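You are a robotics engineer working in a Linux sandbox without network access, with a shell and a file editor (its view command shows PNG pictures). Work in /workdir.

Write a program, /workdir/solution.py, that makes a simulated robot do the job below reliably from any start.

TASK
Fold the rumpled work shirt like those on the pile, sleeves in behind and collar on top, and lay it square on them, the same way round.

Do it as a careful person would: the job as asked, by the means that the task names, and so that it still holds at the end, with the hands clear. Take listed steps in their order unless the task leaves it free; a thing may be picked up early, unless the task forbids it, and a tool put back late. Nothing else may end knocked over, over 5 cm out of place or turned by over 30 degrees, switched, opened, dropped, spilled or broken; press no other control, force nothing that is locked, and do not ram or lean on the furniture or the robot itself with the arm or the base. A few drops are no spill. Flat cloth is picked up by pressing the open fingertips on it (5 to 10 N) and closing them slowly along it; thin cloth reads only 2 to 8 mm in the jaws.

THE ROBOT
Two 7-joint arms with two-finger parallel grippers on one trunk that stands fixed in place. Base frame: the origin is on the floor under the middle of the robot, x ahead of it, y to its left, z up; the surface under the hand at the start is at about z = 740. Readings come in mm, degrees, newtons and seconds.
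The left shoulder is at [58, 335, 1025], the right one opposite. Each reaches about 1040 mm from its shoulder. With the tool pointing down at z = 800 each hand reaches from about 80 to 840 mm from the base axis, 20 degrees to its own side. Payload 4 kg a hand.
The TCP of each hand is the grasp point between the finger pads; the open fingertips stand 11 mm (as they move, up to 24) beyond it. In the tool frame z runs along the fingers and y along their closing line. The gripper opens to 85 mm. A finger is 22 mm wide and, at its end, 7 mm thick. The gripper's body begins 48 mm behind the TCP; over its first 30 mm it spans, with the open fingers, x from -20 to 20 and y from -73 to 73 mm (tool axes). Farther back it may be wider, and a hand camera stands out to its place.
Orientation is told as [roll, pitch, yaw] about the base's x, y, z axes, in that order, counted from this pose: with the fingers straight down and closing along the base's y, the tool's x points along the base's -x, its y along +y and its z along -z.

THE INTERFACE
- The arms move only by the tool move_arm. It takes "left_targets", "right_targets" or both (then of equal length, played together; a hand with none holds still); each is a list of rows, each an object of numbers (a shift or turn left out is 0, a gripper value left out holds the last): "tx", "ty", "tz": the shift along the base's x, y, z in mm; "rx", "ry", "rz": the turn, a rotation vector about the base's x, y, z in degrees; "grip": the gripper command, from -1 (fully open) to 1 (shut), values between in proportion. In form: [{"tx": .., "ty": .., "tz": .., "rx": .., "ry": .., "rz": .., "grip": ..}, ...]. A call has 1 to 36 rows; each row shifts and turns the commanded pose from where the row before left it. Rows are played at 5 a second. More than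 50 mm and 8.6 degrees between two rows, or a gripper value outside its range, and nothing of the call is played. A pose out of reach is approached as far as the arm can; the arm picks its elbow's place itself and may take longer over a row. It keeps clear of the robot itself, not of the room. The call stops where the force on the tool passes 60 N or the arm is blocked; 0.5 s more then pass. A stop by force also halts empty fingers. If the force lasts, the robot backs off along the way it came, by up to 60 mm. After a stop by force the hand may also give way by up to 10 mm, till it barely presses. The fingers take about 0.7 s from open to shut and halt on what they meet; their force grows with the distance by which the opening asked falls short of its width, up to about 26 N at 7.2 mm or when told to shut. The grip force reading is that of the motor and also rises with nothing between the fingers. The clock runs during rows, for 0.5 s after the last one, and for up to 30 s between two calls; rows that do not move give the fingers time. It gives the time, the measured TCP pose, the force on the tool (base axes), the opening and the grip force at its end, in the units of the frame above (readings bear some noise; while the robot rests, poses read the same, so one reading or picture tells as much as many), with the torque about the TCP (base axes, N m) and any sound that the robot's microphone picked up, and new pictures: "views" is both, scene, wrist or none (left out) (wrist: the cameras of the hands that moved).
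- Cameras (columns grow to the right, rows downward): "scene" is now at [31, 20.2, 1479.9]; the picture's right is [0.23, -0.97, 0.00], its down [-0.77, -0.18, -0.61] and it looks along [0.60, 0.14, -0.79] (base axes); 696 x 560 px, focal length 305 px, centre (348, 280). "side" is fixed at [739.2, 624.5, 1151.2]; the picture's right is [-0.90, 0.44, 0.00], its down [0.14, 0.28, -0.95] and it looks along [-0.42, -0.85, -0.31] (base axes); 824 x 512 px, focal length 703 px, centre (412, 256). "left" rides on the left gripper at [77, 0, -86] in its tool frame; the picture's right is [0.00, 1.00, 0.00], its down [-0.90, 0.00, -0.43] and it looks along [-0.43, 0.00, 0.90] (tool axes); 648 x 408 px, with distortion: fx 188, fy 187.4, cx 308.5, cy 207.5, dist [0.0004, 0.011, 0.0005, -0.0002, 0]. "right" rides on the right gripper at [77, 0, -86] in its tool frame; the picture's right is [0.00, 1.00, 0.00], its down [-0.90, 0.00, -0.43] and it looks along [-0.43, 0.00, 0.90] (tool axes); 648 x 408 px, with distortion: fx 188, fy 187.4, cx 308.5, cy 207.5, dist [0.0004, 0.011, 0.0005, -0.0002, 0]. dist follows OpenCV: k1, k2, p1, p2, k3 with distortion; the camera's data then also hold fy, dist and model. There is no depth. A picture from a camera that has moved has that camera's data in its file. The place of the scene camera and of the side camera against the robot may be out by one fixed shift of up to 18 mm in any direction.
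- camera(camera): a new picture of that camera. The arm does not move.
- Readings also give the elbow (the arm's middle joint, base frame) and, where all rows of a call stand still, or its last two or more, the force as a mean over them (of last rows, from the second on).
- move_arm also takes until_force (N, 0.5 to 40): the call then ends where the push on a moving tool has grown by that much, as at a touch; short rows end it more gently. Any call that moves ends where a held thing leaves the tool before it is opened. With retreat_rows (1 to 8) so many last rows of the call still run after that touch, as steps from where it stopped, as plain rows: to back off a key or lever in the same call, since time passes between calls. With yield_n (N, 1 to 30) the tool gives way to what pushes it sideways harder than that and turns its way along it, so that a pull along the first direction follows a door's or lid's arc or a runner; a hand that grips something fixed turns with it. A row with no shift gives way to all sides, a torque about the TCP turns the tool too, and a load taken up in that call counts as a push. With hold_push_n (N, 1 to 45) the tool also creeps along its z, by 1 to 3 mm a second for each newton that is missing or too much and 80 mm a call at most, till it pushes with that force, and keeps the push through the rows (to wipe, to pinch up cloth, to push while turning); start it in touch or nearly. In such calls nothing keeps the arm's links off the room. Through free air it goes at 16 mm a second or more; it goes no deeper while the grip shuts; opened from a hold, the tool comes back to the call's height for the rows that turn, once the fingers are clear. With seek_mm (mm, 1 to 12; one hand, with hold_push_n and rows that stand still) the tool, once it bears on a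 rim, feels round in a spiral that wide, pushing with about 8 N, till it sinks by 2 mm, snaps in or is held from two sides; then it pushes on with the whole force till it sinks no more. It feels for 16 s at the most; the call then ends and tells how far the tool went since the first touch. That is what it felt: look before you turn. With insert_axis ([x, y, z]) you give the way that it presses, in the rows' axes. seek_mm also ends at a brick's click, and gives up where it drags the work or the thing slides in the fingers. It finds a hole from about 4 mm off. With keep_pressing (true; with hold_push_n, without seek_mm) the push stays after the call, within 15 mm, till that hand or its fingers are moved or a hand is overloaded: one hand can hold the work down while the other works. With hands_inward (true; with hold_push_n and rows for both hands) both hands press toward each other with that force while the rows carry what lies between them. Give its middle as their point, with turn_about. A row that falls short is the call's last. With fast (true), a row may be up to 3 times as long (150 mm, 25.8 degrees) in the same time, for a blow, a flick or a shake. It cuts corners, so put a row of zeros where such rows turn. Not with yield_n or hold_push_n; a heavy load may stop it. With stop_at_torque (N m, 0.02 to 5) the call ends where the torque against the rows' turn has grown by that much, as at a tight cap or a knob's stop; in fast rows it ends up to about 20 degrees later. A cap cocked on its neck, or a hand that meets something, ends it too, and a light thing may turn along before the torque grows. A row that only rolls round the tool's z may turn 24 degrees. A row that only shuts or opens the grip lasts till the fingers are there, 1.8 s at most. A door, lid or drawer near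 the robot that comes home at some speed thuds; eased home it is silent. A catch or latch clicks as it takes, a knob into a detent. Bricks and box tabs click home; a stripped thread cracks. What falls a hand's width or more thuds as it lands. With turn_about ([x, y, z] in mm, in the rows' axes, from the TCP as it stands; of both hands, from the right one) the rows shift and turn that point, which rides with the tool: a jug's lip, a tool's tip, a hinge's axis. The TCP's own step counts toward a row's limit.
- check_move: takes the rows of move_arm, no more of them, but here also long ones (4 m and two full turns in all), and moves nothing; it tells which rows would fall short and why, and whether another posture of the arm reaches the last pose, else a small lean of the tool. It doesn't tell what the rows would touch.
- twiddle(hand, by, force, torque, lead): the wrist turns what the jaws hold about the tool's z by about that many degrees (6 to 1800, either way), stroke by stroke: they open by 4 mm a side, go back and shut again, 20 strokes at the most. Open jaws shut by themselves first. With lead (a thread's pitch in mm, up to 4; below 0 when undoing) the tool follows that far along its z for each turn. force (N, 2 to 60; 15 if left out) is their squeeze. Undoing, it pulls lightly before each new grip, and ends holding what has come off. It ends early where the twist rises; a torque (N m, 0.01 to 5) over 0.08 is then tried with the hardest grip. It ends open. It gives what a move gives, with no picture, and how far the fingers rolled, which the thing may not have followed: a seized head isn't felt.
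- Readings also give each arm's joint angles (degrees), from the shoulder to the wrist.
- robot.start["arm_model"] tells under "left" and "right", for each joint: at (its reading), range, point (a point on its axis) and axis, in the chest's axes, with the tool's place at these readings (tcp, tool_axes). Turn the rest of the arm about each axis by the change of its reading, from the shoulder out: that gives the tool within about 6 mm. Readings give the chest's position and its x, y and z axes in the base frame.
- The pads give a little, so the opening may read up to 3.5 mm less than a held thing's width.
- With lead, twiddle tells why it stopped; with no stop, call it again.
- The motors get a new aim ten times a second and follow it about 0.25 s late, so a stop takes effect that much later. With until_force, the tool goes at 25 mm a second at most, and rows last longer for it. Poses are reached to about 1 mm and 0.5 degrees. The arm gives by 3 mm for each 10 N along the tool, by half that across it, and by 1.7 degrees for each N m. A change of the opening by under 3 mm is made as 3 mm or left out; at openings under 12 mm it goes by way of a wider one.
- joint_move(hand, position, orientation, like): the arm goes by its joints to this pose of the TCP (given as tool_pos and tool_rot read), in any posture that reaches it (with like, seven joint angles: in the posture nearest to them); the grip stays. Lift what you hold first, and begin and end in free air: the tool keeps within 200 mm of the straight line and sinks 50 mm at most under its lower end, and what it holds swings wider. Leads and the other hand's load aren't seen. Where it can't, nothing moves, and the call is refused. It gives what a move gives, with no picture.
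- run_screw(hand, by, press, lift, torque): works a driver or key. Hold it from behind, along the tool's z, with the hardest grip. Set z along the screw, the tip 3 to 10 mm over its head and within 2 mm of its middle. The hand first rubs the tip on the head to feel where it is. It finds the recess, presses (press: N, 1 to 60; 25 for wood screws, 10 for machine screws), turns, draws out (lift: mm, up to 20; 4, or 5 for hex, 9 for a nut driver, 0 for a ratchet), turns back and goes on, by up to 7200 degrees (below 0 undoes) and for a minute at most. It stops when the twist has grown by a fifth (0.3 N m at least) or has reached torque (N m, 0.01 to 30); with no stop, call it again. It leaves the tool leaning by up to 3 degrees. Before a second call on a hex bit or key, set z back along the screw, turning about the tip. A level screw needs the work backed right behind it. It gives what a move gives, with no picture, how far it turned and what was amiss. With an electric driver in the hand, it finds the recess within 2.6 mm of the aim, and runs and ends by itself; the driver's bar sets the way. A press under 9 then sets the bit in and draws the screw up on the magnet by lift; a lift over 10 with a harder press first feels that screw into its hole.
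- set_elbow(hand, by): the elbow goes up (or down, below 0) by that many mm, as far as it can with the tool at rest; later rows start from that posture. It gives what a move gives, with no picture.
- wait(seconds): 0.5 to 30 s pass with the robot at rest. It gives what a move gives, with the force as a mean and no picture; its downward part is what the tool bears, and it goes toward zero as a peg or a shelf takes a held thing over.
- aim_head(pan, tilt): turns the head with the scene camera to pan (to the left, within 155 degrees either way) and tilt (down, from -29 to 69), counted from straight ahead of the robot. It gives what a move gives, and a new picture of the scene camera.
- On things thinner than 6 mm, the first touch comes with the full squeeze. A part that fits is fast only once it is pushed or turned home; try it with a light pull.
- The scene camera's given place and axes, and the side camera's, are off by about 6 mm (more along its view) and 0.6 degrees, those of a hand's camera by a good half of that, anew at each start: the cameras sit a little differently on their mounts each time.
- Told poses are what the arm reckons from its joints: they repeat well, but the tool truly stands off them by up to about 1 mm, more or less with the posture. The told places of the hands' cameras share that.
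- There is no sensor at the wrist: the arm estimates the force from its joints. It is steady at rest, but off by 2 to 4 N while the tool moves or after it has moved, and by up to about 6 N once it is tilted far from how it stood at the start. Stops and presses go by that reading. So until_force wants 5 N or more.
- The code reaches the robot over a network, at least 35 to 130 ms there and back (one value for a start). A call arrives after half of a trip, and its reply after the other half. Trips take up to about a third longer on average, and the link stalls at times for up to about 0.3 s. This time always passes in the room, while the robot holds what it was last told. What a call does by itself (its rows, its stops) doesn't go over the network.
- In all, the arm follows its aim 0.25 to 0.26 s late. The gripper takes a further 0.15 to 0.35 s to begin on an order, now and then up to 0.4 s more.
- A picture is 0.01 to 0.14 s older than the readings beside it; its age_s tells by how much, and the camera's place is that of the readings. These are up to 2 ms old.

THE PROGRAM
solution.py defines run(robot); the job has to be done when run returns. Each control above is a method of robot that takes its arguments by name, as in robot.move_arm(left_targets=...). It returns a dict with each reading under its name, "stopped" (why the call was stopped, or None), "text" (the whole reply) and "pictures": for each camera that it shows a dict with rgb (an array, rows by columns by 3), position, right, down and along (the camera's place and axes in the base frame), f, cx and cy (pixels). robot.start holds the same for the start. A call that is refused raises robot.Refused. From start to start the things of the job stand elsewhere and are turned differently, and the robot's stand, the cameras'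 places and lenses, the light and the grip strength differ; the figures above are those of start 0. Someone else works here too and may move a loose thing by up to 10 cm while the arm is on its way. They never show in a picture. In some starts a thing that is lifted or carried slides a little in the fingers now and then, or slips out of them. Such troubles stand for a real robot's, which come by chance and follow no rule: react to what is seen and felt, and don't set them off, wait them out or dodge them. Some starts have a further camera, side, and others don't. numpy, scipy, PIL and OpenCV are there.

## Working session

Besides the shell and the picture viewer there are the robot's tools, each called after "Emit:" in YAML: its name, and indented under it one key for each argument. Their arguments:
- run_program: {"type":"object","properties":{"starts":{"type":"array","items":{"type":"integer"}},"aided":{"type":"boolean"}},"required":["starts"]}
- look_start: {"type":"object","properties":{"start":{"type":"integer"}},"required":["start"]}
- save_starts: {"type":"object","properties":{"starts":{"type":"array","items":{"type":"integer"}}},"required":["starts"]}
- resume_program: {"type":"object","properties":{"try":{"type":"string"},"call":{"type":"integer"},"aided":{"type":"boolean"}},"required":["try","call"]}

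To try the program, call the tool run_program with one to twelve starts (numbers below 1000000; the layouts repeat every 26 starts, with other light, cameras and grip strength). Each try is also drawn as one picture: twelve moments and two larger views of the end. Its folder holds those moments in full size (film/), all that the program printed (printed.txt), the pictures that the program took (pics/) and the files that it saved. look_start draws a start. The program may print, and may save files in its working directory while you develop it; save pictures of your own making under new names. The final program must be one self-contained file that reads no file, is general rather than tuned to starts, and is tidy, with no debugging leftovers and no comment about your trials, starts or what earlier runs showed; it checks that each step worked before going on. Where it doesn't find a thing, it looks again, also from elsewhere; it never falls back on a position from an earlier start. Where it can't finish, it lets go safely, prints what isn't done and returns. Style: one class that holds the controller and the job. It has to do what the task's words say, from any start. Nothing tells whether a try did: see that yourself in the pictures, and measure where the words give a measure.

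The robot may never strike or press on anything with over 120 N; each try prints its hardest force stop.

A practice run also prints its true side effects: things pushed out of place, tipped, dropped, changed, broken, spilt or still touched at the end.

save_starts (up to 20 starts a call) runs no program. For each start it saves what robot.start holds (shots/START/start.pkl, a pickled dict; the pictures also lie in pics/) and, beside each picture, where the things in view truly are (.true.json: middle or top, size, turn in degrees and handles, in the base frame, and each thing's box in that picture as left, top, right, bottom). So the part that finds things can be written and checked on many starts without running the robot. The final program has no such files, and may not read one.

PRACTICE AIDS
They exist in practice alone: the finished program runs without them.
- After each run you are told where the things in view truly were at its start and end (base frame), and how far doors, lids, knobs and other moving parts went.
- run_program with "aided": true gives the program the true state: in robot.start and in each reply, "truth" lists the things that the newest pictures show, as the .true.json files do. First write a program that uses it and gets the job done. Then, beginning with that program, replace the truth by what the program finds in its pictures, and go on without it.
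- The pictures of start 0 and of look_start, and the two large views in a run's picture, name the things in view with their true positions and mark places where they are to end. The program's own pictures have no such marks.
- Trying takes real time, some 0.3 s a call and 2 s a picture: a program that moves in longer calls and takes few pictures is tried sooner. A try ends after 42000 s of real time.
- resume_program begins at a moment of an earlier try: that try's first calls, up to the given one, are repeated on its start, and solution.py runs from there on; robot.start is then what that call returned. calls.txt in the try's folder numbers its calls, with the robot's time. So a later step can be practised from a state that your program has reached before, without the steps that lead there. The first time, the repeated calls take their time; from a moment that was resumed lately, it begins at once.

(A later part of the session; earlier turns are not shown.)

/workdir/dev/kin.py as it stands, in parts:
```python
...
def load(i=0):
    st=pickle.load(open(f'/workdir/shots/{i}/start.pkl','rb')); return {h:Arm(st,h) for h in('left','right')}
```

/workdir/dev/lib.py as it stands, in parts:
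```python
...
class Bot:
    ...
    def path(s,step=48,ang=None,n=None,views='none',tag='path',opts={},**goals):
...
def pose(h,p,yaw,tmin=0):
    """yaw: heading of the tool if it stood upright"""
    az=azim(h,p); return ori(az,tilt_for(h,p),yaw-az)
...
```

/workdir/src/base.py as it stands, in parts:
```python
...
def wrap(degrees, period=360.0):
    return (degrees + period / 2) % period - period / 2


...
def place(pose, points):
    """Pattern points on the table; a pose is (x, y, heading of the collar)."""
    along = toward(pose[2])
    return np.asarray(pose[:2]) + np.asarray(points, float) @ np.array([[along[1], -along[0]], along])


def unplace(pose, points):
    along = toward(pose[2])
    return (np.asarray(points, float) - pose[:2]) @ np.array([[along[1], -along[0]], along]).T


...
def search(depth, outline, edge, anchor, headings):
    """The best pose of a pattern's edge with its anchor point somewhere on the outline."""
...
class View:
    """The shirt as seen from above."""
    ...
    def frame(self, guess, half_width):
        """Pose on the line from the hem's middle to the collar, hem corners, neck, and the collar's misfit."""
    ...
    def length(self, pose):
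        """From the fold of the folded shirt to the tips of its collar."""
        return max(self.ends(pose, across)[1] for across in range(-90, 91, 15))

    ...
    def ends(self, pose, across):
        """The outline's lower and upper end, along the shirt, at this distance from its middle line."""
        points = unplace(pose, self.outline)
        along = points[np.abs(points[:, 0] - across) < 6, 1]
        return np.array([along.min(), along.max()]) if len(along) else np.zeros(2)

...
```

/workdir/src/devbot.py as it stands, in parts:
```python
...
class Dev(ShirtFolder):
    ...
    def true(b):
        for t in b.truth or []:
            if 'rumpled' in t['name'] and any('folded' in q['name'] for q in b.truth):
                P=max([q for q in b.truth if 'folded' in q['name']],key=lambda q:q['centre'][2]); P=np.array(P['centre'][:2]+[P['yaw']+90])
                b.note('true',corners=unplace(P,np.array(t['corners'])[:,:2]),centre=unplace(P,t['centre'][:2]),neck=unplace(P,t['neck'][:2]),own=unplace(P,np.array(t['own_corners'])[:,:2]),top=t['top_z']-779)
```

View /workdir/view/st.png

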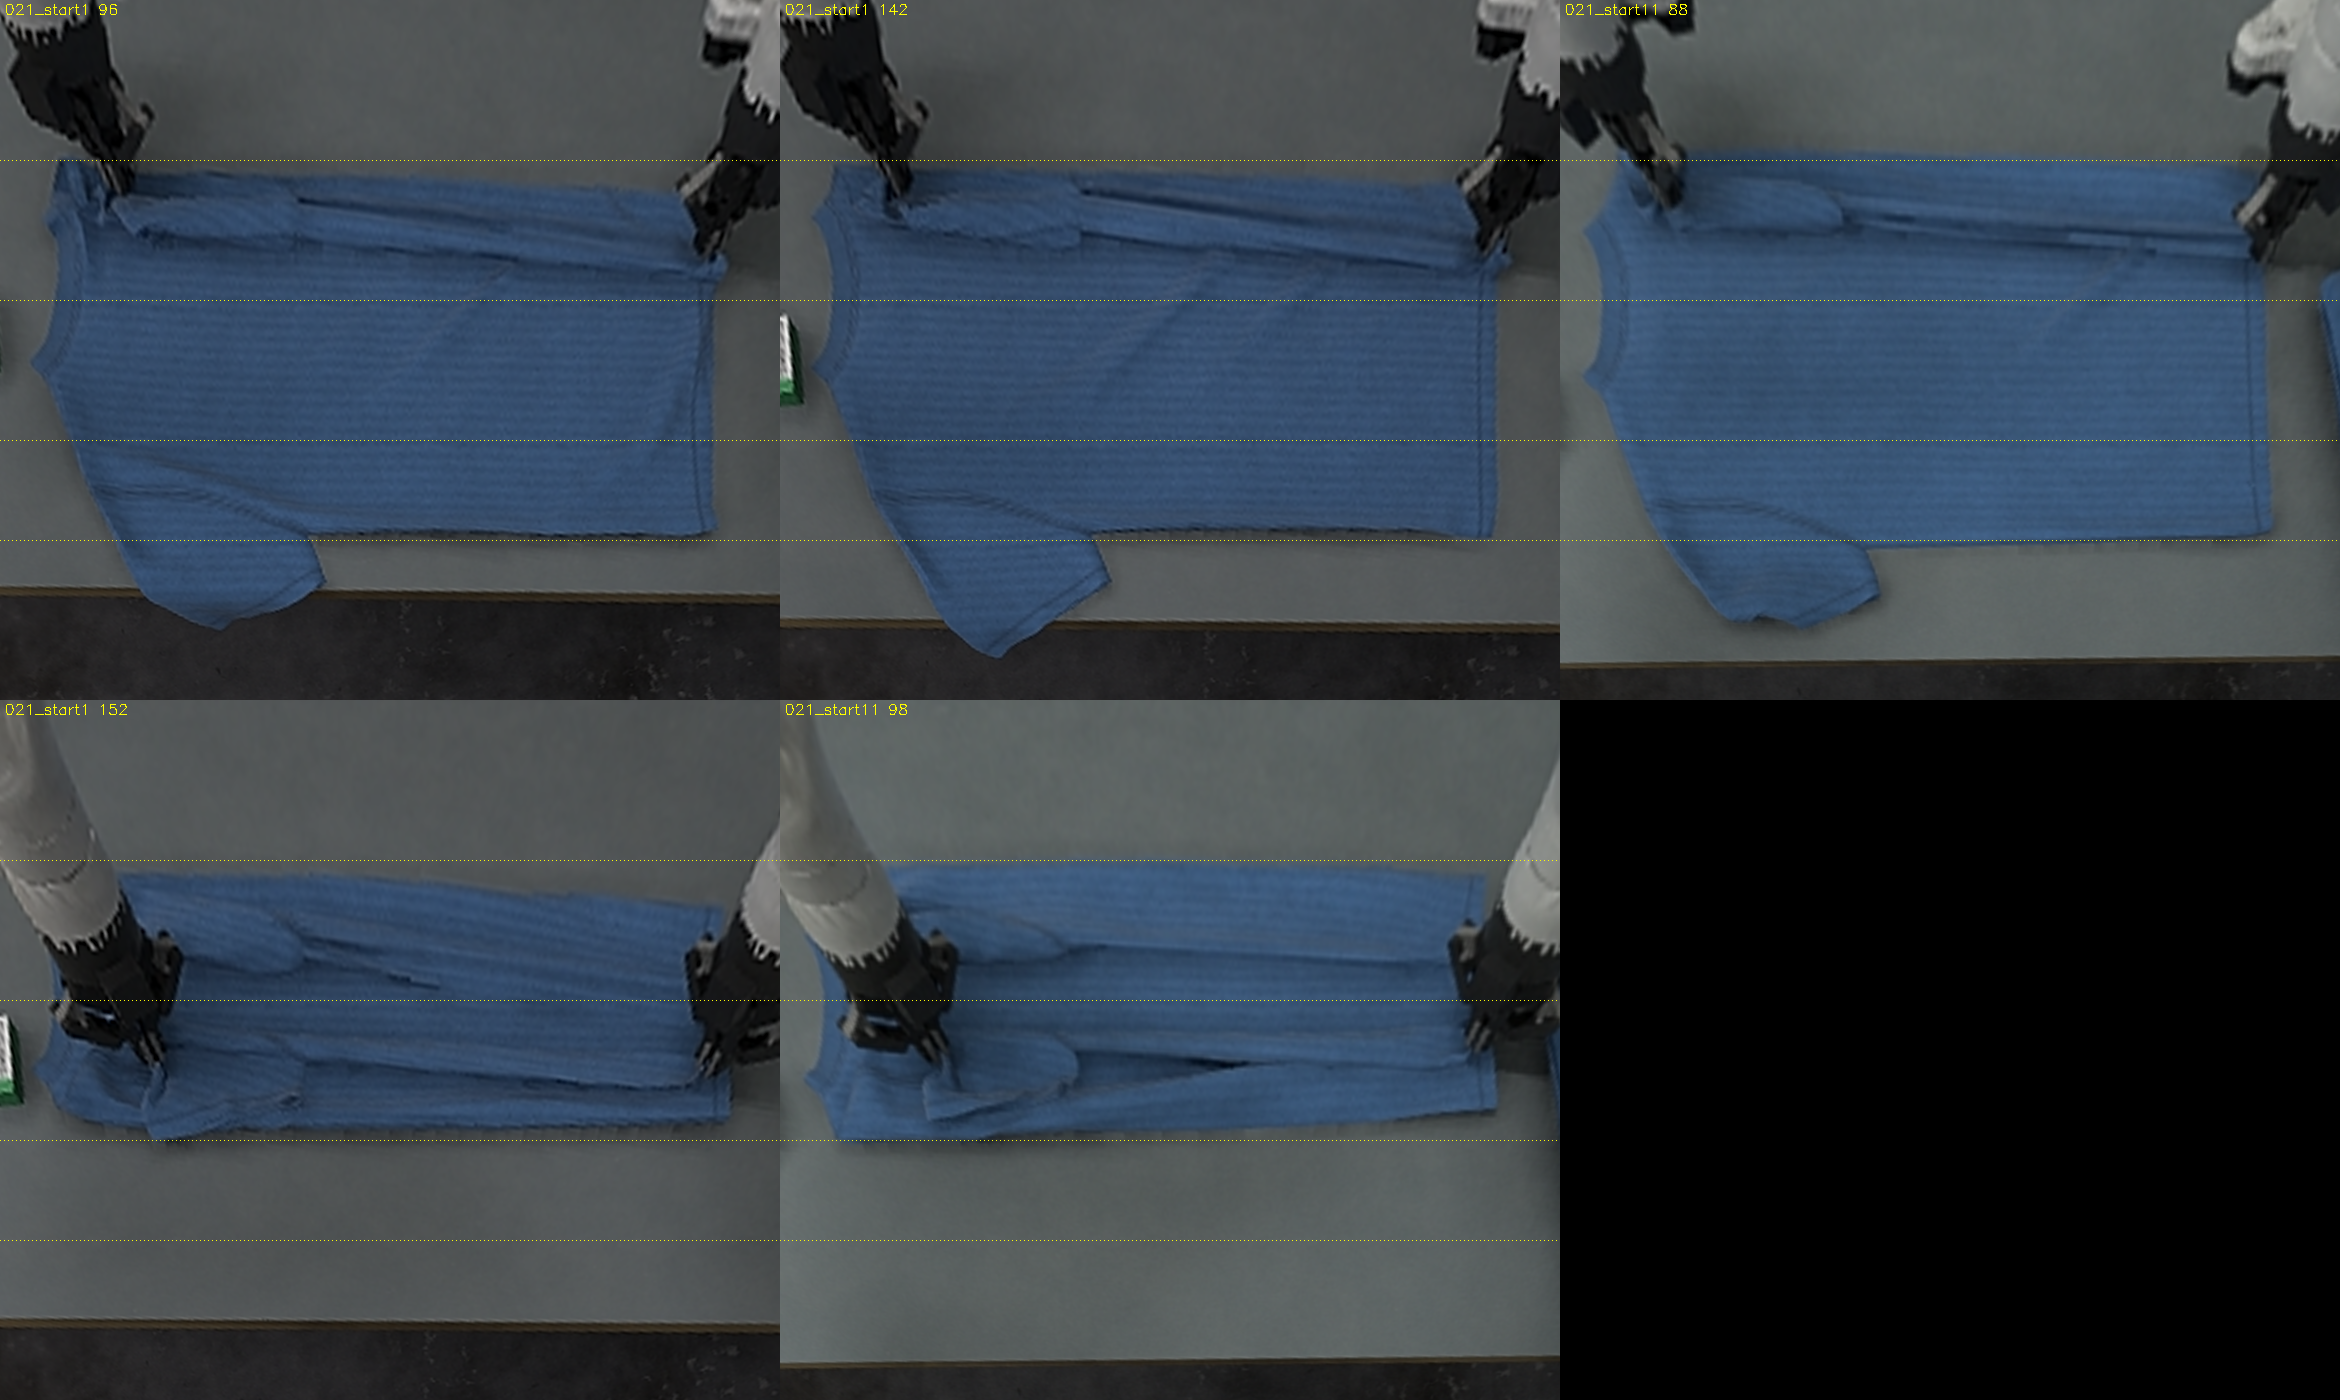

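```bash
cd /workdir; for r in 021_start1 021_start11 021_start21 021_start8 021_start18; do echo $r; grep -E '>> bias' runs/$r/log.txt; grep -E '^ +T |>> flat|>> sides' runs/$r/log.txt | grep -B3 -m1 '>> sides' | cut -c1-200; done; python3 - <<'E'
import json,glob
for s in (1,11,21,8,18):
    j=json.load(open(glob.glob(f'/workdir/shots/{s}/pics/*scene.true.json')[0]))
    L=j if isinstance(j,list) else j.get('things',j)
    for t in L:
        if 'rumpled' in t['name']: print(s,{k:v for k,v in t.items() if k not in('box',)})
E
```

```text
021_start1
   >> bias right bias=[-0.6, 6.3, 0.0] lean=15.0
   >> bias left bias=[-1.4, -3.3, 0.0] lean=5.0
     T [[845, -316, 745], [382, -322, 744], [304, 213, 685], [754, 232, 753]] neck [611, 332, 742] 0.91 762.0
   >> flat? pose=[612.0, -324.0, 90.1] collar=2.4 length=658.7 skew=1.7 hem=0.878 width=470.0 up=0.0 creases=0.022
     T [[605, -314, 761], [385, -322, 744], [302, 208, 690], [644, 235, 750]] neck [613, 334, 742] 0.68 777.0
   >> sides held=[[236.7, 583.8], [222.6, 12.2]] stops=[98.0, 42.0] pose=[618.3, -324.9, 90.5] edges=[[-244.0, 88.1], [-243.1, 97.0], [-241.8, 104.3], [-300.5, 103.6], [-297.5, 102.6]] neck=[1.1, 656.
021_start11
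   >> bias right bias=[-0.2, -2.2, 0.0] lean=0.0
   >> bias left bias=[-1.2, -2.4, 0.0] lean=0.0
     T [[801, -272, 765], [341, -279, 744], [273, 243, 741], [749, 293, 752]] neck [576, 390, 742] 0.93 766.0
   >> flat? pose=[574.0, -279.0, 89.7] collar=0.852 length=663.5 skew=0.013 hem=1.0 width=466.1 up=0.0 creases=0.0
     T [[616, -265, 767], [341, -280, 744], [273, 243, 741], [674, 302, 747]] neck [576, 390, 742] 0.76 780.0
   >> sides held=[[245.5, 585.7], [221.5, 13.7]] stops=[98.0, 42.0] pose=[576.2, -278.9, 89.8] edges=[[-236.4, 131.6], [-236.8, 139.3], [-239.3, 142.8], [-317.8, 140.3], [-292.1, 137.9]] neck=[-0.7, 6
021_start21
   >> bias right bias=[1.9, -0.0, 0.0] lean=5.0
   >> bias left bias=[-2.1, -6.7, 0.0] lean=10.0
     T [[810, -374, 744], [359, -358, 742], [259, 178, 738], [734, 183, 745]] neck [617, 290, 742] 0.91 759.0
   >> flat? pose=[590.0, -368.0, 87.6] collar=1.7 length=658.1 skew=0.959 hem=0.934 width=466.8 up=0.0 creases=0.004
     T [[612, -349, 763], [363, -358, 742], [259, 178, 738], [729, 196, 752]] neck [617, 290, 742] 0.77 782.0
   >> sides held=[[226.7, 583.1], [223.8, 11.0]] stops=[98.0, 42.0] pose=[592.8, -367.4, 87.8] edges=[[-240.4, 140.0], [-240.8, 145.8], [-244.5, 148.0], [-334.3, 146.1], [-296.4, 135.9]] neck=[0.5, 65
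021_start8
   >> bias right bias=[2.5, -3.5, 0.0] lean=5.0
   >> bias left bias=[-0.7, -1.6, 0.0] lean=5.0
     T [[840, -314, 748], [361, -302, 748], [296, 201, 741], [744, 226, 753]] neck [627, 344, 742] 0.91 769.0
   >> flat? pose=[605.0, -313.0, 88.0] collar=0.897 length=656.7 skew=1.8 hem=0.755 width=472.6 up=0.0 creases=0.017
     T [[608, -306, 756], [363, -302, 748], [296, 201, 741], [718, 233, 750]] neck [626, 346, 742] 0.74 778.0
   >> sides held=[[219.7, 583.4], [224.5, 10.9]] stops=[98.0, 42.0] pose=[605.9, -312.8, 88.2] edges=[[-241.4, 123.1], [-238.9, 123.5], [-243.6, 130.6], [-338.4, 124.2], [-289.9, 120.4]] neck=[1.0, 65
021_start18
   >> bias right bias=[2.6, -4.8, 0.0] lean=5.0
   >> bias left bias=[-3.1, -4.4, 0.0] lean=0.0
     T [[862, 146, 752], [386, 148, 742], [287, 685, 708], [768, 699, 755]] neck [624, 809, 742] 0.93 764.0
   >> flat? pose=[624.0, 148.0, 90.1] collar=2.6 length=658.2 skew=0.68 hem=0.1 width=476.0 up=0.0 creases=0.001
     T [[629, 156, 754], [391, 147, 742], [293, 684, 711], [687, 704, 745]] neck [632, 810, 742] 0.74 791.0
   >> sides held=[[234.2, 577.3], [220.7, 8.5]] stops=[98.0, 42.0] pose=[632.6, 147.1, 90.5] edges=[[-240.3, 119.8], [-239.3, 124.8], [-239.9, 132.2], [-312.5, 131.6], [-291.4, 130.6]] neck=[7.1, 658.
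1 {'name': 'rumpled work shirt', 'centre': [549.0, 19.0, 785.0], 'corners': [[643.0, 61.0, 831.0], [489.0, 110.0, 741.0], [398.0, -30.0, 742.0], [597.0, -119.0, 741.0]], 'top_z': 873.0, 'own_corners': [[551.0, 31.0, 795.0], [464.0, 8.0, 741.0], [527.0, 34.0, 741.0], [551.0, -106.0, 741.0]], 'lies_open': 0.13, 'neck': [545.0, -19.0, 744.0]}
11 {'name': 'rumpled work shirt', 'centre': [477.0, 70.0, 785.0], 'corners': [[568.0, 118.0, 831.0], [411.0, 158.0, 741.0], [328.0, 12.0, 742.0], [533.0, -65.0, 741.0]], 'top_z': 873.0, 'own_corners': [[478.0, 82.0, 795.0], [392.0, 54.0, 741.0], [454.0, 83.0, 741.0], [486.0, -55.0, 741.0]], 'lies_open': 0.13, 'neck': [475.0, 32.0, 744.0]}
21 {'name': 'rumpled work shirt', 'centre': [516.0, -131.0, 785.0], 'corners': [[617.0, -119.0, 826.0], [473.0, -30.0, 741.0], [357.0, -152.0, 742.0], [537.0, -276.0, 741.0]], 'top_z': 873.0, 'own_corners': [[520.0, -120.0, 795.0], [429.0, -126.0, 741.0], [496.0, -113.0, 741.0], [494.0, -254.0, 741.0]], 'lies_open': 0.13, 'neck': [504.0, -168.0, 744.0]}
8 {'name': 'rumpled work shirt', 'centre': [490.0, -54.0, 785.0], 'corners': [[590.0, -34.0, 831.0], [452.0, 49.0, 741.0], [331.0, -67.0, 742.0], [505.0, -199.0, 741.0]], 'top_z': 873.0, 'own_corners': [[494.0, -43.0, 795.0], [404.0, -45.0, 741.0], [471.0, -35.0, 741.0], [463.0, -176.0, 741.0]], 'lies_open': 0.13, 'neck': [477.0, -90.0, 744.0]}
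18 {'name': 'rumpled work shirt', 'centre': [541.0, 495.0, 785.0], 'corners': [[637.0, 528.0, 826.0], [479.0, 585.0, 741.0], [391.0, 443.0, 742.0], [592.0, 358.0, 741.0]], 'top_z': 873.0, 'own_corners': [[542.0, 507.0, 795.0], [456.0, 482.0, 741.0], [519.0, 509.0, 741.0], [545.0, 370.0, 741.0]], 'lies_open': 0.13, 'neck': [538.0, 457.0, 744.0]}
```

```bash
cd /workdir; for r in 021_start6 020_start3 020_start6 020_start22 021_start1; do echo $r; grep -E '>> side |>> flat|lay<lay_by_(side|diagonal)\(.*|put_down' runs/$r/log.txt | awk '{ if ($0 ~ /^#/) {s=$3; sub(/\(.*/,"",s); if (s!=p) print "   ",$1,s; p=s} else {print; p=""} }' | sed 's/^ *>> //; s/, /,/g; s/\.0\b//g' | cut -c1-130; done
```

```text
021_start6
flat? pose=[517,-270,101.5] collar=15 length=652.3 skew=11.8 hem=10.3 width=0 up=0 creases=0.024
side sign=1 pose=[-1.2,-289.8,36.9] cost=44.6 expected=0 up=0
side sign=-1 pose=[1015.9,-324.2,139] cost=42.4 expected=0 up=0
    #43 lay<lay_by_diagonal
flat? pose=[650,-327,70] collar=8.9 length=546 skew=22.2 hem=12.3 width=227.4 up=0 creases=0.027
side sign=1 pose=[922.2,195.8,255.1] cost=11.9 expected=0 up=0
side sign=-1 pose=[627.9,226.3,260.9] cost=24.6 expected=1 up=0
    #61 lay<lay_by_diagonal
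flat? pose=[619,-439,92] collar=4.9 length=564.2 skew=32.1 hem=21.8 width=142.1 up=1 creases=0.051
side sign=1 pose=[595.7,-513.1,101.5] cost=25 expected=1 up=1
side sign=-1 pose=[1015.3,-325.3,148.6] cost=9.7 expected=1 up=1
    #72 lay<lay_by_side
flat? pose=[686,-453,99.9] collar=1.3 length=607.4 skew=3.9 hem=2.6 width=428.4 up=0 creases=0.022
    #83 lay<lay_by_side
flat? pose=[584,-468,88.5] collar=1.9 length=613.8 skew=6.1 hem=3.5 width=402.3 up=1 creases=0.08
    #96 lay<lay_by_side
flat? pose=[609,-480,88.6] collar=1.5 length=622.1 skew=0.828 hem=2.6 width=416.1 up=0 creases=0.064
    #105 lay<lay_by_side
flat? pose=[613,-468,89.1] collar=1.6 length=607.8 skew=4.9 hem=1.6 width=370 up=1 creases=0.109
side sign=1 pose=[565.9,136.2,288] cost=14 expected=0 up=0
side sign=-1 pose=[634,135.7,253.7] cost=9.5 expected=0 up=0
    #114 park<put_down
    #115 put_down<lay_by_diagonal
    #117 release<put_down
flat? pose=[538,-214,95.9] collar=15 length=653.8 skew=11.7 hem=8.1 width=0 up=0 creases=0.044
side sign=1 pose=[855.5,-497.9,158.6] cost=44.1 expected=0 up=0
side sign=-1 pose=[1032,-185.4,148.2] cost=44.9 expected=0 up=0
    #136 lay<lay_by_diagonal
flat? pose=[605,-288,56] collar=15 length=645.4 skew=4.2 hem=3.4 width=268 up=0 creases=0.047
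side sign=1 pose=[580.3,-440.5,98] cost=12.9 expected=1 up=0
side sign=-1 pose=[1002.6,-350.4,126] cost=13.9 expected=1 up=0
    #144 lay<lay_by_side
flat? pose=[620,-373,67] collar=15 length=593 skew=2.6 hem=8.9 width=337.7 up=0 creases=0.037
side sign=1 pose=[593.2,-597.4,106.3] cost=20.1 expected=1 up=0
side sign=-1 pose=[645.4,220.9,246.9] cost=23.2 expected=0 up=0
    #163 lay<lay_by_diagonal
flat? pose=[580,-454,78.2] collar=11.2 length=601.8 skew=31.2 hem=1.3 width=498.6 up=0 creases=0.021
side sign=1 pose=[945,-18.1,207.3] cost=15 expected=1 up=0
side sign=-1 pose=[956,-282.5,157.8] cost=13.9 expected=1 up=0
    #182 lay<lay_by_diagonal
020_start3
flat? pose=[612,-84,111.1] collar=15 length=650.7 skew=11.4 hem=10.3 width=0 up=0 creases=0.028
side sign=1 pose=[112.3,-203,47.8] cost=44.4 expected=0 up=0
side sign=-1 pose=[1113.5,-48.9,149.4] cost=42.3 expected=0 up=0
    #41 lay<lay_by_diagonal
flat? pose=[700,-169,97.2] collar=8.7 length=591.7 skew=0.374 hem=13.2 width=369.1 up=0 creases=0.024
side sign=1 pose=[896.3,395.4,240.1] cost=9.9 expected=0 up=0
side sign=-1 pose=[666.9,428.3,259.3] cost=17.1 expected=1 up=0
    #59 lay<lay_by_diagonal
flat? pose=[734,-141,47.1] collar=15 length=632.6 skew=0.242 hem=1.4 width=198 up=0 creases=0.028
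side sign=1 pose=[1078.5,387.5,248.9] cost=14.8 expected=1 up=0
side sign=-1 pose=[1116.2,-309.2,116.9] cost=22.7 expected=1 up=0
    #80 lay<lay_by_diagonal
flat? pose=[457,-23,20.2] collar=15 length=600.9 skew=1.2 hem=5.4 width=373 up=0 creases=0.041
side sign=1 pose=[987.3,245.4,218.1] cost=4.5 expected=1 up=0
side sign=-1 pose=[609,392.3,259.2] cost=22.1 expected=1 up=0
    #100 lay<lay_by_diagonal
flat? pose=[613,-241,73.4] collar=9.5 length=640.9 skew=39.5 hem=3.1 width=519.9 up=0 creases=0.035
side sign=1 pose=[992.3,203.6,205.7] cost=13.9 expected=1 up=0
side sign=-1 pose=[991.7,-77.5,155.8] cost=12.3 expected=1 up=0
    #113 lay<lay_by_side
flat? pose=[647,-191,79.6] collar=7.4 length=568.4 skew=0.576 hem=3.7 width=443.3 up=0 creases=0.029
side sign=1 pose=[688.4,-262.8,100.8] cost=13.9 expected=1 up=0
side sign=-1 pose=[704,376.6,256.6] cost=11.2 expected=0 up=0
    #127 lay<lay_by_side
flat? pose=[668,-239,85.8] collar=5.1 length=536.2 skew=12.3 hem=4.2 width=468 up=0 creases=0.041
side sign=1 pose=[670.6,-332,103.6] cost=18.4 expected=1 up=0
side sign=-1 pose=[672.7,342.1,255.7] cost=10.3 expected=0 up=0
    #149 lay<lay_by_diagonal
flat? pose=[660,-186,82.8] collar=6.6 length=599.1 skew=10.3 hem=13.9 width=178.6 up=0 creases=0.028
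side sign=1 pose=[663.5,-195.9,99.7] cost=19.8 expected=0 up=0
side sign=-1 pose=[1038.8,-79.7,145.9] cost=4.3 expected=1 up=0
    #161 lay<lay_by_side
flat? pose=[671,-277,93.3] collar=1 length=650.4 skew=2.1 hem=1.5 width=458.7 up=1 creases=0.016
    #172 lay<lay_by_side
flat? pose=[680,-277,93.1] collar=0.949 length=647.6 skew=1.8 hem=3.3 width=447.2 up=0 creases=0.016
flat? pose=[672,-291,92.1] collar=6.5 length=658.5 skew=3.6 hem=0.56 width=236.2 up=0 creases=0.111
side sign=1 pose=[654.1,343.3,289.1] cost=23.8 expected=0 up=0
side sign=-1 pose=[766.1,-268.1,90.3] cost=22.6 expected=0 up=0
020_start6
flat? pose=[517,-270,76.8] collar=15 length=650 skew=10.7 hem=14.4 width=0 up=0 creases=0.025
side sign=1 pose=[-0.3,-289.8,36.9] cost=44.6 expected=0 up=0
side sign=-1 pose=[1014.9,-326.2,138.7] cost=42.4 expected=0 up=0
    #43 lay<lay_by_diagonal
flat? pose=[610,-415,64.1] collar=10.2 length=617.3 skew=11.1 hem=2.2 width=264.7 up=0 creases=0.083
side sign=1 pose=[841,160.7,267.5] cost=5.8 expected=0 up=0
side sign=-1 pose=[676,-470.6,64] cost=17.2 expected=0 up=0
    #63 lay<lay_by_diagonal
flat? pose=[749,-559,94.5] collar=7.8 length=657.6 skew=25.1 hem=9.2 width=181.8 up=0 creases=0.04
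side sign=1 pose=[649.5,60.9,304] cost=18.4 expected=0 up=0
side sign=-1 pose=[914.8,-523.9,103.1] cost=13.6 expected=0 up=0
    #82 lay<lay_by_diagonal
flat? pose=[719,-510,93.7] collar=8.1 length=652.8 skew=16.8 hem=10.9 width=268.7 up=0 creases=0.073
side sign=1 pose=[600.2,110.1,301.2] cost=10.5 expected=0 up=0
side sign=-1 pose=[815.6,-499.4,96.9] cost=11.8 expected=0 up=0
    #101 lay<lay_by_diagonal
flat? pose=[543,-285,42.8] collar=13.9 length=521.1 skew=1.3 hem=0.694 width=228.2 up=0 creases=0.005
side sign=1 pose=[965.1,47.1,221] cost=4.6 expected=1 up=0
side sign=-1 pose=[577,160.3,263] cost=25.9 expected=1 up=0
    #118 lay<lay_by_diagonal
flat? pose=[565,-410,87.3] collar=4.9 length=559.2 skew=28.4 hem=20.9 width=240.7 up=0 creases=0.008
side sign=1 pose=[603.5,-467.7,101.4] cost=22.3 expected=1 up=0
side sign=-1 pose=[939.4,-355.7,140.2] cost=4.1 expected=1 up=0
    #129 lay<lay_by_side
flat? pose=[600,-472,92.5] collar=1.3 length=621 skew=4.9 hem=5.1 width=420.8 up=1 creases=0.075
    #141 lay<lay_by_side
flat? pose=[617,-486,88.3] collar=3.1 length=636.2 skew=1.2 hem=1.7 width=448.5 up=0 creases=0.034
flat? pose=[637,-169,80.6] collar=15 length=630.9 skew=6.5 hem=7.5 width=204.8 up=0 creases=0.017
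side sign=1 pose=[163.8,-99.5,26.3] cost=28.2 expected=0 up=0
side sign=-1 pose=[703.3,446.5,244] cost=28.4 expected=0 up=0
    #196 lay<lay_by_diagonal
020_start22
flat? pose=[599,-220,71.9] collar=15 length=651.7 skew=11.4 hem=13 width=0 up=0 creases=0.037
side sign=1 pose=[143.5,5.3,8.1] cost=43 expected=0 up=0
side sign=-1 pose=[998.1,-529.8,107.6] cost=42.7 expected=0 up=0
    #43 lay<lay_by_diagonal
flat? pose=[682,-348,76.9] collar=9.5 length=690.7 skew=49.5 hem=3.6 width=444.2 up=0 creases=0.063
side sign=1 pose=[1065.2,59.8,206.3] cost=15.9 expected=1 up=0
side sign=-1 pose=[1068.9,-213,155.7] cost=22.2 expected=1 up=0
    #61 lay<lay_by_diagonal
flat? pose=[625,-226,38.9] collar=15 length=572.1 skew=1.2 hem=1.3 width=243 up=0 creases=0.023
side sign=1 pose=[1040.5,161.1,228.4] cost=5.4 expected=1 up=0
side sign=-1 pose=[625.8,217,272] cost=27.2 expected=1 up=0
    #81 lay<lay_by_diagonal
flat? pose=[843,-430,119.3] collar=1.5 length=665.8 skew=13.4 hem=9.4 width=174.6 up=0 creases=0.021
side sign=1 pose=[674.2,-384.9,102.1] cost=21.6 expected=1 up=0
side sign=-1 pose=[962.2,-308.2,136.1] cost=5.3 expected=1 up=0
    #94 lay<lay_by_side
flat? pose=[679,-395,95.1] collar=2 length=628.7 skew=4.4 hem=4.3 width=432.7 up=1 creases=0.097
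    #107 lay<lay_by_side
flat? pose=[674,-377,87.9] collar=2.3 length=634.9 skew=2.8 hem=2.9 width=408.5 up=0 creases=0.061
    #119 lay<lay_by_side
flat? pose=[683,-374,90.9] collar=0.95 length=638.3 skew=1.8 hem=3.4 width=446.2 up=1 creases=0.043
    #130 lay<lay_by_side
flat? pose=[683,-401,90.8] collar=2.6 length=649.1 skew=0.518 hem=0.457 width=450.2 up=0 creases=0.018
    #225 park<put_down
021_start1
flat? pose=[506,-88,56.9] collar=15 length=649.6 skew=10.7 hem=13.9 width=0 up=0 creases=0.03
side sign=1 pose=[9,48,379.2] cost=44.5 expected=0 up=0
side sign=-1 pose=[959.7,-302.4,119.9] cost=42.5 expected=0 up=0
    #45 lay<lay_by_diagonal
flat? pose=[686,-238,72.7] collar=12.8 length=655.2 skew=6.7 hem=12.7 width=168.7 up=0 creases=0.028
side sign=1 pose=[695.3,-302.6,100.7] cost=25.5 expected=1 up=0
side sign=-1 pose=[1083,-184.6,138.9] cost=9.9 expected=1 up=0
    #55 lay<lay_by_side
flat? pose=[623,-326,90.9] collar=1.8 length=649.3 skew=0.733 hem=0.568 width=466.2 up=1 creases=0.043
    #68 lay<lay_by_side
flat? pose=[612,-324,90.1] collar=2.4 length=658.7 skew=1.7 hem=0.878 width=470 up=0 creases=0.022
flat? pose=[538,-329,83.6] collar=4.6 length=666 skew=4.5 hem=6 width=332.4 up=0 creases=0.046
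side sign=1 pose=[507,304.8,291] cost=12.3 expected=0 up=0
side sign=-1 pose=[610.7,-305.5,89.5] cost=9.3 expected=0 up=0
    #95 lay<lay_by_side
flat? pose=[656,-345,91.4] collar=2.4 length=658.5 skew=2.1 hem=1.7 width=454.2 up=1 creases=0.007
    #106 lay<lay_by_side
flat? pose=[643,-300,90] collar=1.2 length=662.4 skew=0.156 hem=0.455 width=474 up=0 creases=0
flat? pose=[624,-313,88.5] collar=6.7 length=671.7 skew=2.5 hem=3.2 width=210.3 up=0 creases=0.094
side sign=1 pose=[509.4,-272.9,92.5] cost=23.7 expected=0 up=0
side sign=-1 pose=[737.8,-274.5,84.4] cost=22.7 expected=0 up=0
    #154 lay<lay_by_diagonal
flat? pose=[793,-364,92.2] collar=7.3 length=701.1 skew=11.2 hem=1.2 width=145.7 up=0 creases=0.022
side sign=1 pose=[773.5,317,283.5] cost=20.4 expected=0 up=0
side sign=-1 pose=[807.9,-300.2,81.2] cost=18.3 expected=0 up=0
    #174 lay<lay_by_diagonal
flat? pose=[609,-299,85] collar=4.3 length=577.7 skew=27.6 hem=26.7 width=245.9 up=1 creases=0.024
side sign=1 pose=[669.6,-343.3,101.3] cost=21 expected=1 up=1
side sign=-1 pose=[982.4,-264.5,135.5] cost=5.6 expected=1 up=1
    #195 lay<lay_by_side
flat? pose=[609,-319,92.6] collar=2 length=650.1 skew=3.2 hem=0.863 width=468.5 up=0 creases=0
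```

```bash
cd /workdir; cat > dev/loadview.py <<'E'
import sys,pickle,re,numpy as np
sys.path.insert(0,'/workdir/src')
from base import *
def load(r,n):
    d=np.load(f'/workdir/runs/{r}/view{int(n):03d}.npz'); return View(d['c'].astype(np.float32),d['b'].astype(np.float32),d['o'])
def notes(r,what):
    cur=0
    for l in open(f'/workdir/runs/{r}/log.txt'):
        m=re.match(r'#(\d+)',l)
        if m: cur=int(m.group(1))
        if l.strip().startswith('>> '+what):
            yield cur,{k:eval(v) for k,v in re.findall(r'(\w+)=(\[.*?\](?= \w+=|$)|[-\d.]+)',l.strip())}
E
python3 - <<'E'
import sys,glob; sys.path.insert(0,'/workdir/dev')
from loadview import *
for d in sorted(glob.glob('/workdir/runs/02*_start*')):
    r=d.split('/')[-1]
    for n,k in notes(r,'package'):
        v=load(r,n); pose=np.array(k['pose']); L=v.length(pose)
        _,_,neck,cost=v.frame(np.append(place(pose,(0,L-670)),pose[2]),120)
        print(r,n,round(L),unplace(pose,neck[:2]).round(),round(cost,1),round(wrap(neck[2]-pose[2]),1),[int(v.ends(pose,a)[1]) for a in range(-120,121,20)])
E
```

```text
020_start18 102 349 [-10. 327.] 1.6 -3.2 [333, 341, 349, 337, 332, 327, 325, 328, 332, 336, 336, 319, 314]
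020_start21 99 342 [  5. 317.] 3.2 -5.3 [343, 340, 340, 341, 334, 319, 316, 315, 317, 324, 331, 316, 301]
020_start22 168 353 [  3. 332.] 1.0 -1.3 [320, 334, 350, 350, 338, 334, 330, 330, 334, 342, 348, 334, 326]
020_start6 174 357 [ 12. 328.] 3.2 -2.5 [310, 340, 356, 352, 340, 334, 330, 328, 328, 332, 336, 330, 324]
020_start8 94 351 [ -1. 324.] 2.4 -5.0 [324, 333, 350, 344, 333, 326, 323, 322, 325, 330, 333, 322, 323]
021_start11 89 334 [-11. 320.] 3.3 3.7 [313, 325, 331, 325, 320, 322, 322, 326, 330, 332, 334, 334, 310]
021_start18 131 354 [ -4. 336.] 1.5 1.2 [329, 338, 353, 344, 339, 335, 335, 336, 342, 349, 354, 341, 330]
021_start21 96 344 [ -1. 320.] 2.4 -4.9 [332, 330, 344, 338, 328, 322, 320, 319, 319, 325, 329, 319, 311]
021_start8 90 358 [ -2. 335.] 3.3 -7.5 [348, 351, 353, 358, 342, 338, 337, 333, 338, 336, 331, 331, 291]
```

```bash
cd /workdir; ls runs/021_start6 | grep -v -E 'view|state'; for d in runs/01[3-9]_* runs/02*; do [ -f $d/log.txt ] && echo -n "${d##*/}: " && python3 - $d <<'E'
import sys,re,numpy as np
L=open(sys.argv[1]+'/log.txt').read()
P=[re.search(r'true=(\[.*\])',l).group(1) for l in L.split('\n') if '>> pile pose' in l and 'true=[[' in l]
P=[tuple(int(x) for x in eval(p)[0][:2]) for p in P]
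u=[p for i,p in enumerate(P) if i==0 or np.hypot(*np.subtract(p,P[i-1]))>5]
N=[eval(m) for m in re.findall(r'neck (\[.*?\])',L)][:2]
print(u,'heap shift',None if len(N)<2 else np.subtract(N[1],N[0]).tolist(), 'slips',len(re.findall('left the tool',L)), 'moved',len(re.findall('was moved',L)))
E
done 2>&1 | cut -c1-170
```

```text
calls.txt
film
film.png
log.txt
pics
printed.txt
solution.py
013_start0: [(677, -502)] heap shift None slips 0 moved 0
013_start18: [(604, -51)] heap shift None slips 0 moved 0
013_start21: [(626, -584), (611, -262), (633, -583)] heap shift [-23, 108, -3] slips 0 moved 0
013_start22: [(649, -758), (689, -226), (682, -389)] heap shift [-47, 136, 8] slips 0 moved 0
013_start6: [(574, -761), (575, -358), (587, -761)] heap shift [-49, 178, -3] slips 0 moved 0
013_start7: [(538, -528)] heap shift None slips 0 moved 0
014_start1: [(680, -651), (667, -357), (681, -656)] heap shift None slips 0 moved 0
014_start20: [(615, -733), (610, -430), (611, -732)] heap shift None slips 0 moved 0
014_start22: [(649, -758)] heap shift None slips 0 moved 0
014_start3: [(701, -650)] heap shift None slips 0 moved 0
014_start6: [(574, -761), (557, -501), (579, -755)] heap shift None slips 0 moved 0
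014_start8: [(534, -708), (518, -419), (542, -700)] heap shift None slips 0 moved 0
015_start1: [(680, -651)] heap shift [22, 55, -3] slips 0 moved 0
015_start11: [(457, -483)] heap shift [-67, 20, -2] slips 2 moved 0
015_start21: [(626, -584)] heap shift [-54, 127, -2] slips 2 moved 0
015_start22: [(649, -758), (653, -235), (639, -747)] heap shift [-122, 215, 12] slips 0 moved 0
015_start6: [(574, -761)] heap shift [53, 82, 8] slips 2 moved 0
015_start8: [(534, -708)] heap shift None slips 0 moved 0
016_start1: [(680, -651), (665, -285), (687, -648)] heap shift [0, 0, 0] slips 1 moved 0
016_start11: [(457, -483)] heap shift [0, 0, 0] slips 0 moved 0
016_start18: [(604, -51)] heap shift [0, 0, 0] slips 0 moved 0
016_start21: [(626, -584), (612, -315), (626, -585)] heap shift [0, 0, 0] slips 0 moved 0
016_start22: [(649, -758), (666, -298), (653, -756)] heap shift [0, 0, 0] slips 0 moved 0
016_start8: [(534, -708)] heap shift [0, 0, 0] slips 0 moved 0
017_start12: [(620, -601), (620, -369), (613, -600), (610, -366), (606, -600), (603, -368), (609, -603), (606, -365), (606, -600)] heap shift [0, 0, 0] slips 0 moved 0
017_start20: [(615, -733), (613, -446), (609, -732), (602, -441), (604, -731), (598, -443), (600, -732), (597, -441), (604, -730)] heap shift [0, 0, 0] slips 0 moved 0
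017_start22: [(649, -758), (658, -507), (646, -755), (650, -482), (643, -753), (649, -482), (642, -752), (647, -485), (644, -753)] heap shift [0, 0, 0] slips 0 moved 0
017_start3: [(701, -650), (699, -321), (692, -648), (691, -316), (688, -647)] heap shift [0, 0, 0] slips 0 moved 0
017_start6: [(574, -761), (560, -522), (578, -758), (566, -526), (579, -756), (567, -523), (580, -757), (570, -519), (580, -756)] heap shift [0, 0, 0] slips 0 moved 0
017_start9: [(662, -569), (659, -289), (653, -567), (648, -290), (649, -566), (642, -289), (644, -567), (640, -292), (648, -567)] heap shift [0, 0, 0] slips 0 moved 0
018_start100: [(649, -758), (648, -485)] heap shift None slips 0 moved 0
018_start126: [(649, -758), (648, -484)] heap shift None slips 0 moved 0
018_start152: [(649, -758), (648, -482)] heap shift None slips 0 moved 0
018_start22: [(649, -758)] heap shift None slips 0 moved 0
018_start48: [(649, -758)] heap shift None slips 0 moved 0
018_start74: [(649, -758)] heap shift None slips 0 moved 0
019_start20: [(615, -733), (611, -444), (608, -732), (604, -441), (604, -732), (599, -440), (604, -734)] heap shift [0, 0, 0] slips 0 moved 0
019_start22: [(649, -758), (649, -484), (639, -756), (640, -478), (636, -755), (639, -481), (640, -753)] heap shift [0, 0, 0] slips 0 moved 0
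019_start3: [(701, -650), (702, -324)] heap shift None slips 0 moved 0
019_start48: [(649, -758), (648, -481), (640, -757), (642, -478), (636, -753), (642, -480), (641, -756)] heap shift [0, 0, 0] slips 0 moved 0
019_start74: [(649, -758), (647, -480), (640, -756), (643, -481), (638, -755), (645, -483), (645, -755)] heap shift [0, 0, 0] slips 0 moved 0
019_start9: [(662, -569), (661, -295), (655, -566), (652, -291), (652, -567), (649, -294), (650, -569)] heap shift [0, 0, 0] slips 0 moved 0
020_start18: [(604, -51), (606, -57)] heap shift [0, 0, 0] slips 0 moved 0
020_start21: [(626, -584), (613, -391), (624, -583)] heap shift [0, 0, 0] slips 0 moved 0
020_start22: [(649, -758), (649, -309)] heap shift [0, 0, 0] slips 0 moved 0
020_start3: [(701, -650)] heap shift [0, 0, 0] slips 1 moved 0
020_start6: [(574, -761)] heap shift [0, 0, 0] slips 0 moved 0
020_start8: [(534, -708), (519, -520), (536, -707)] heap shift [0, 0, 0] slips 0 moved 0
021_start1: [(680, -651)] heap shift [0, 0, 0] slips 0 moved 0
021_start11: [(457, -483)] heap shift [0, 0, 0] slips 0 moved 0
021_start18: [(604, -51)] heap shift [0, 0, 0] slips 0 moved 0
021_start21: [(626, -584), (612, -390), (625, -582)] heap shift [0, 0, 0] slips 0 moved 0
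021_start6: [(574, -761)] heap shift [0, 0, 0] slips 0 moved 0
021_start8: [(534, -708), (519, -518), (523, -710)] heap shift [0, 0, 0] slips 0 moved 0
```

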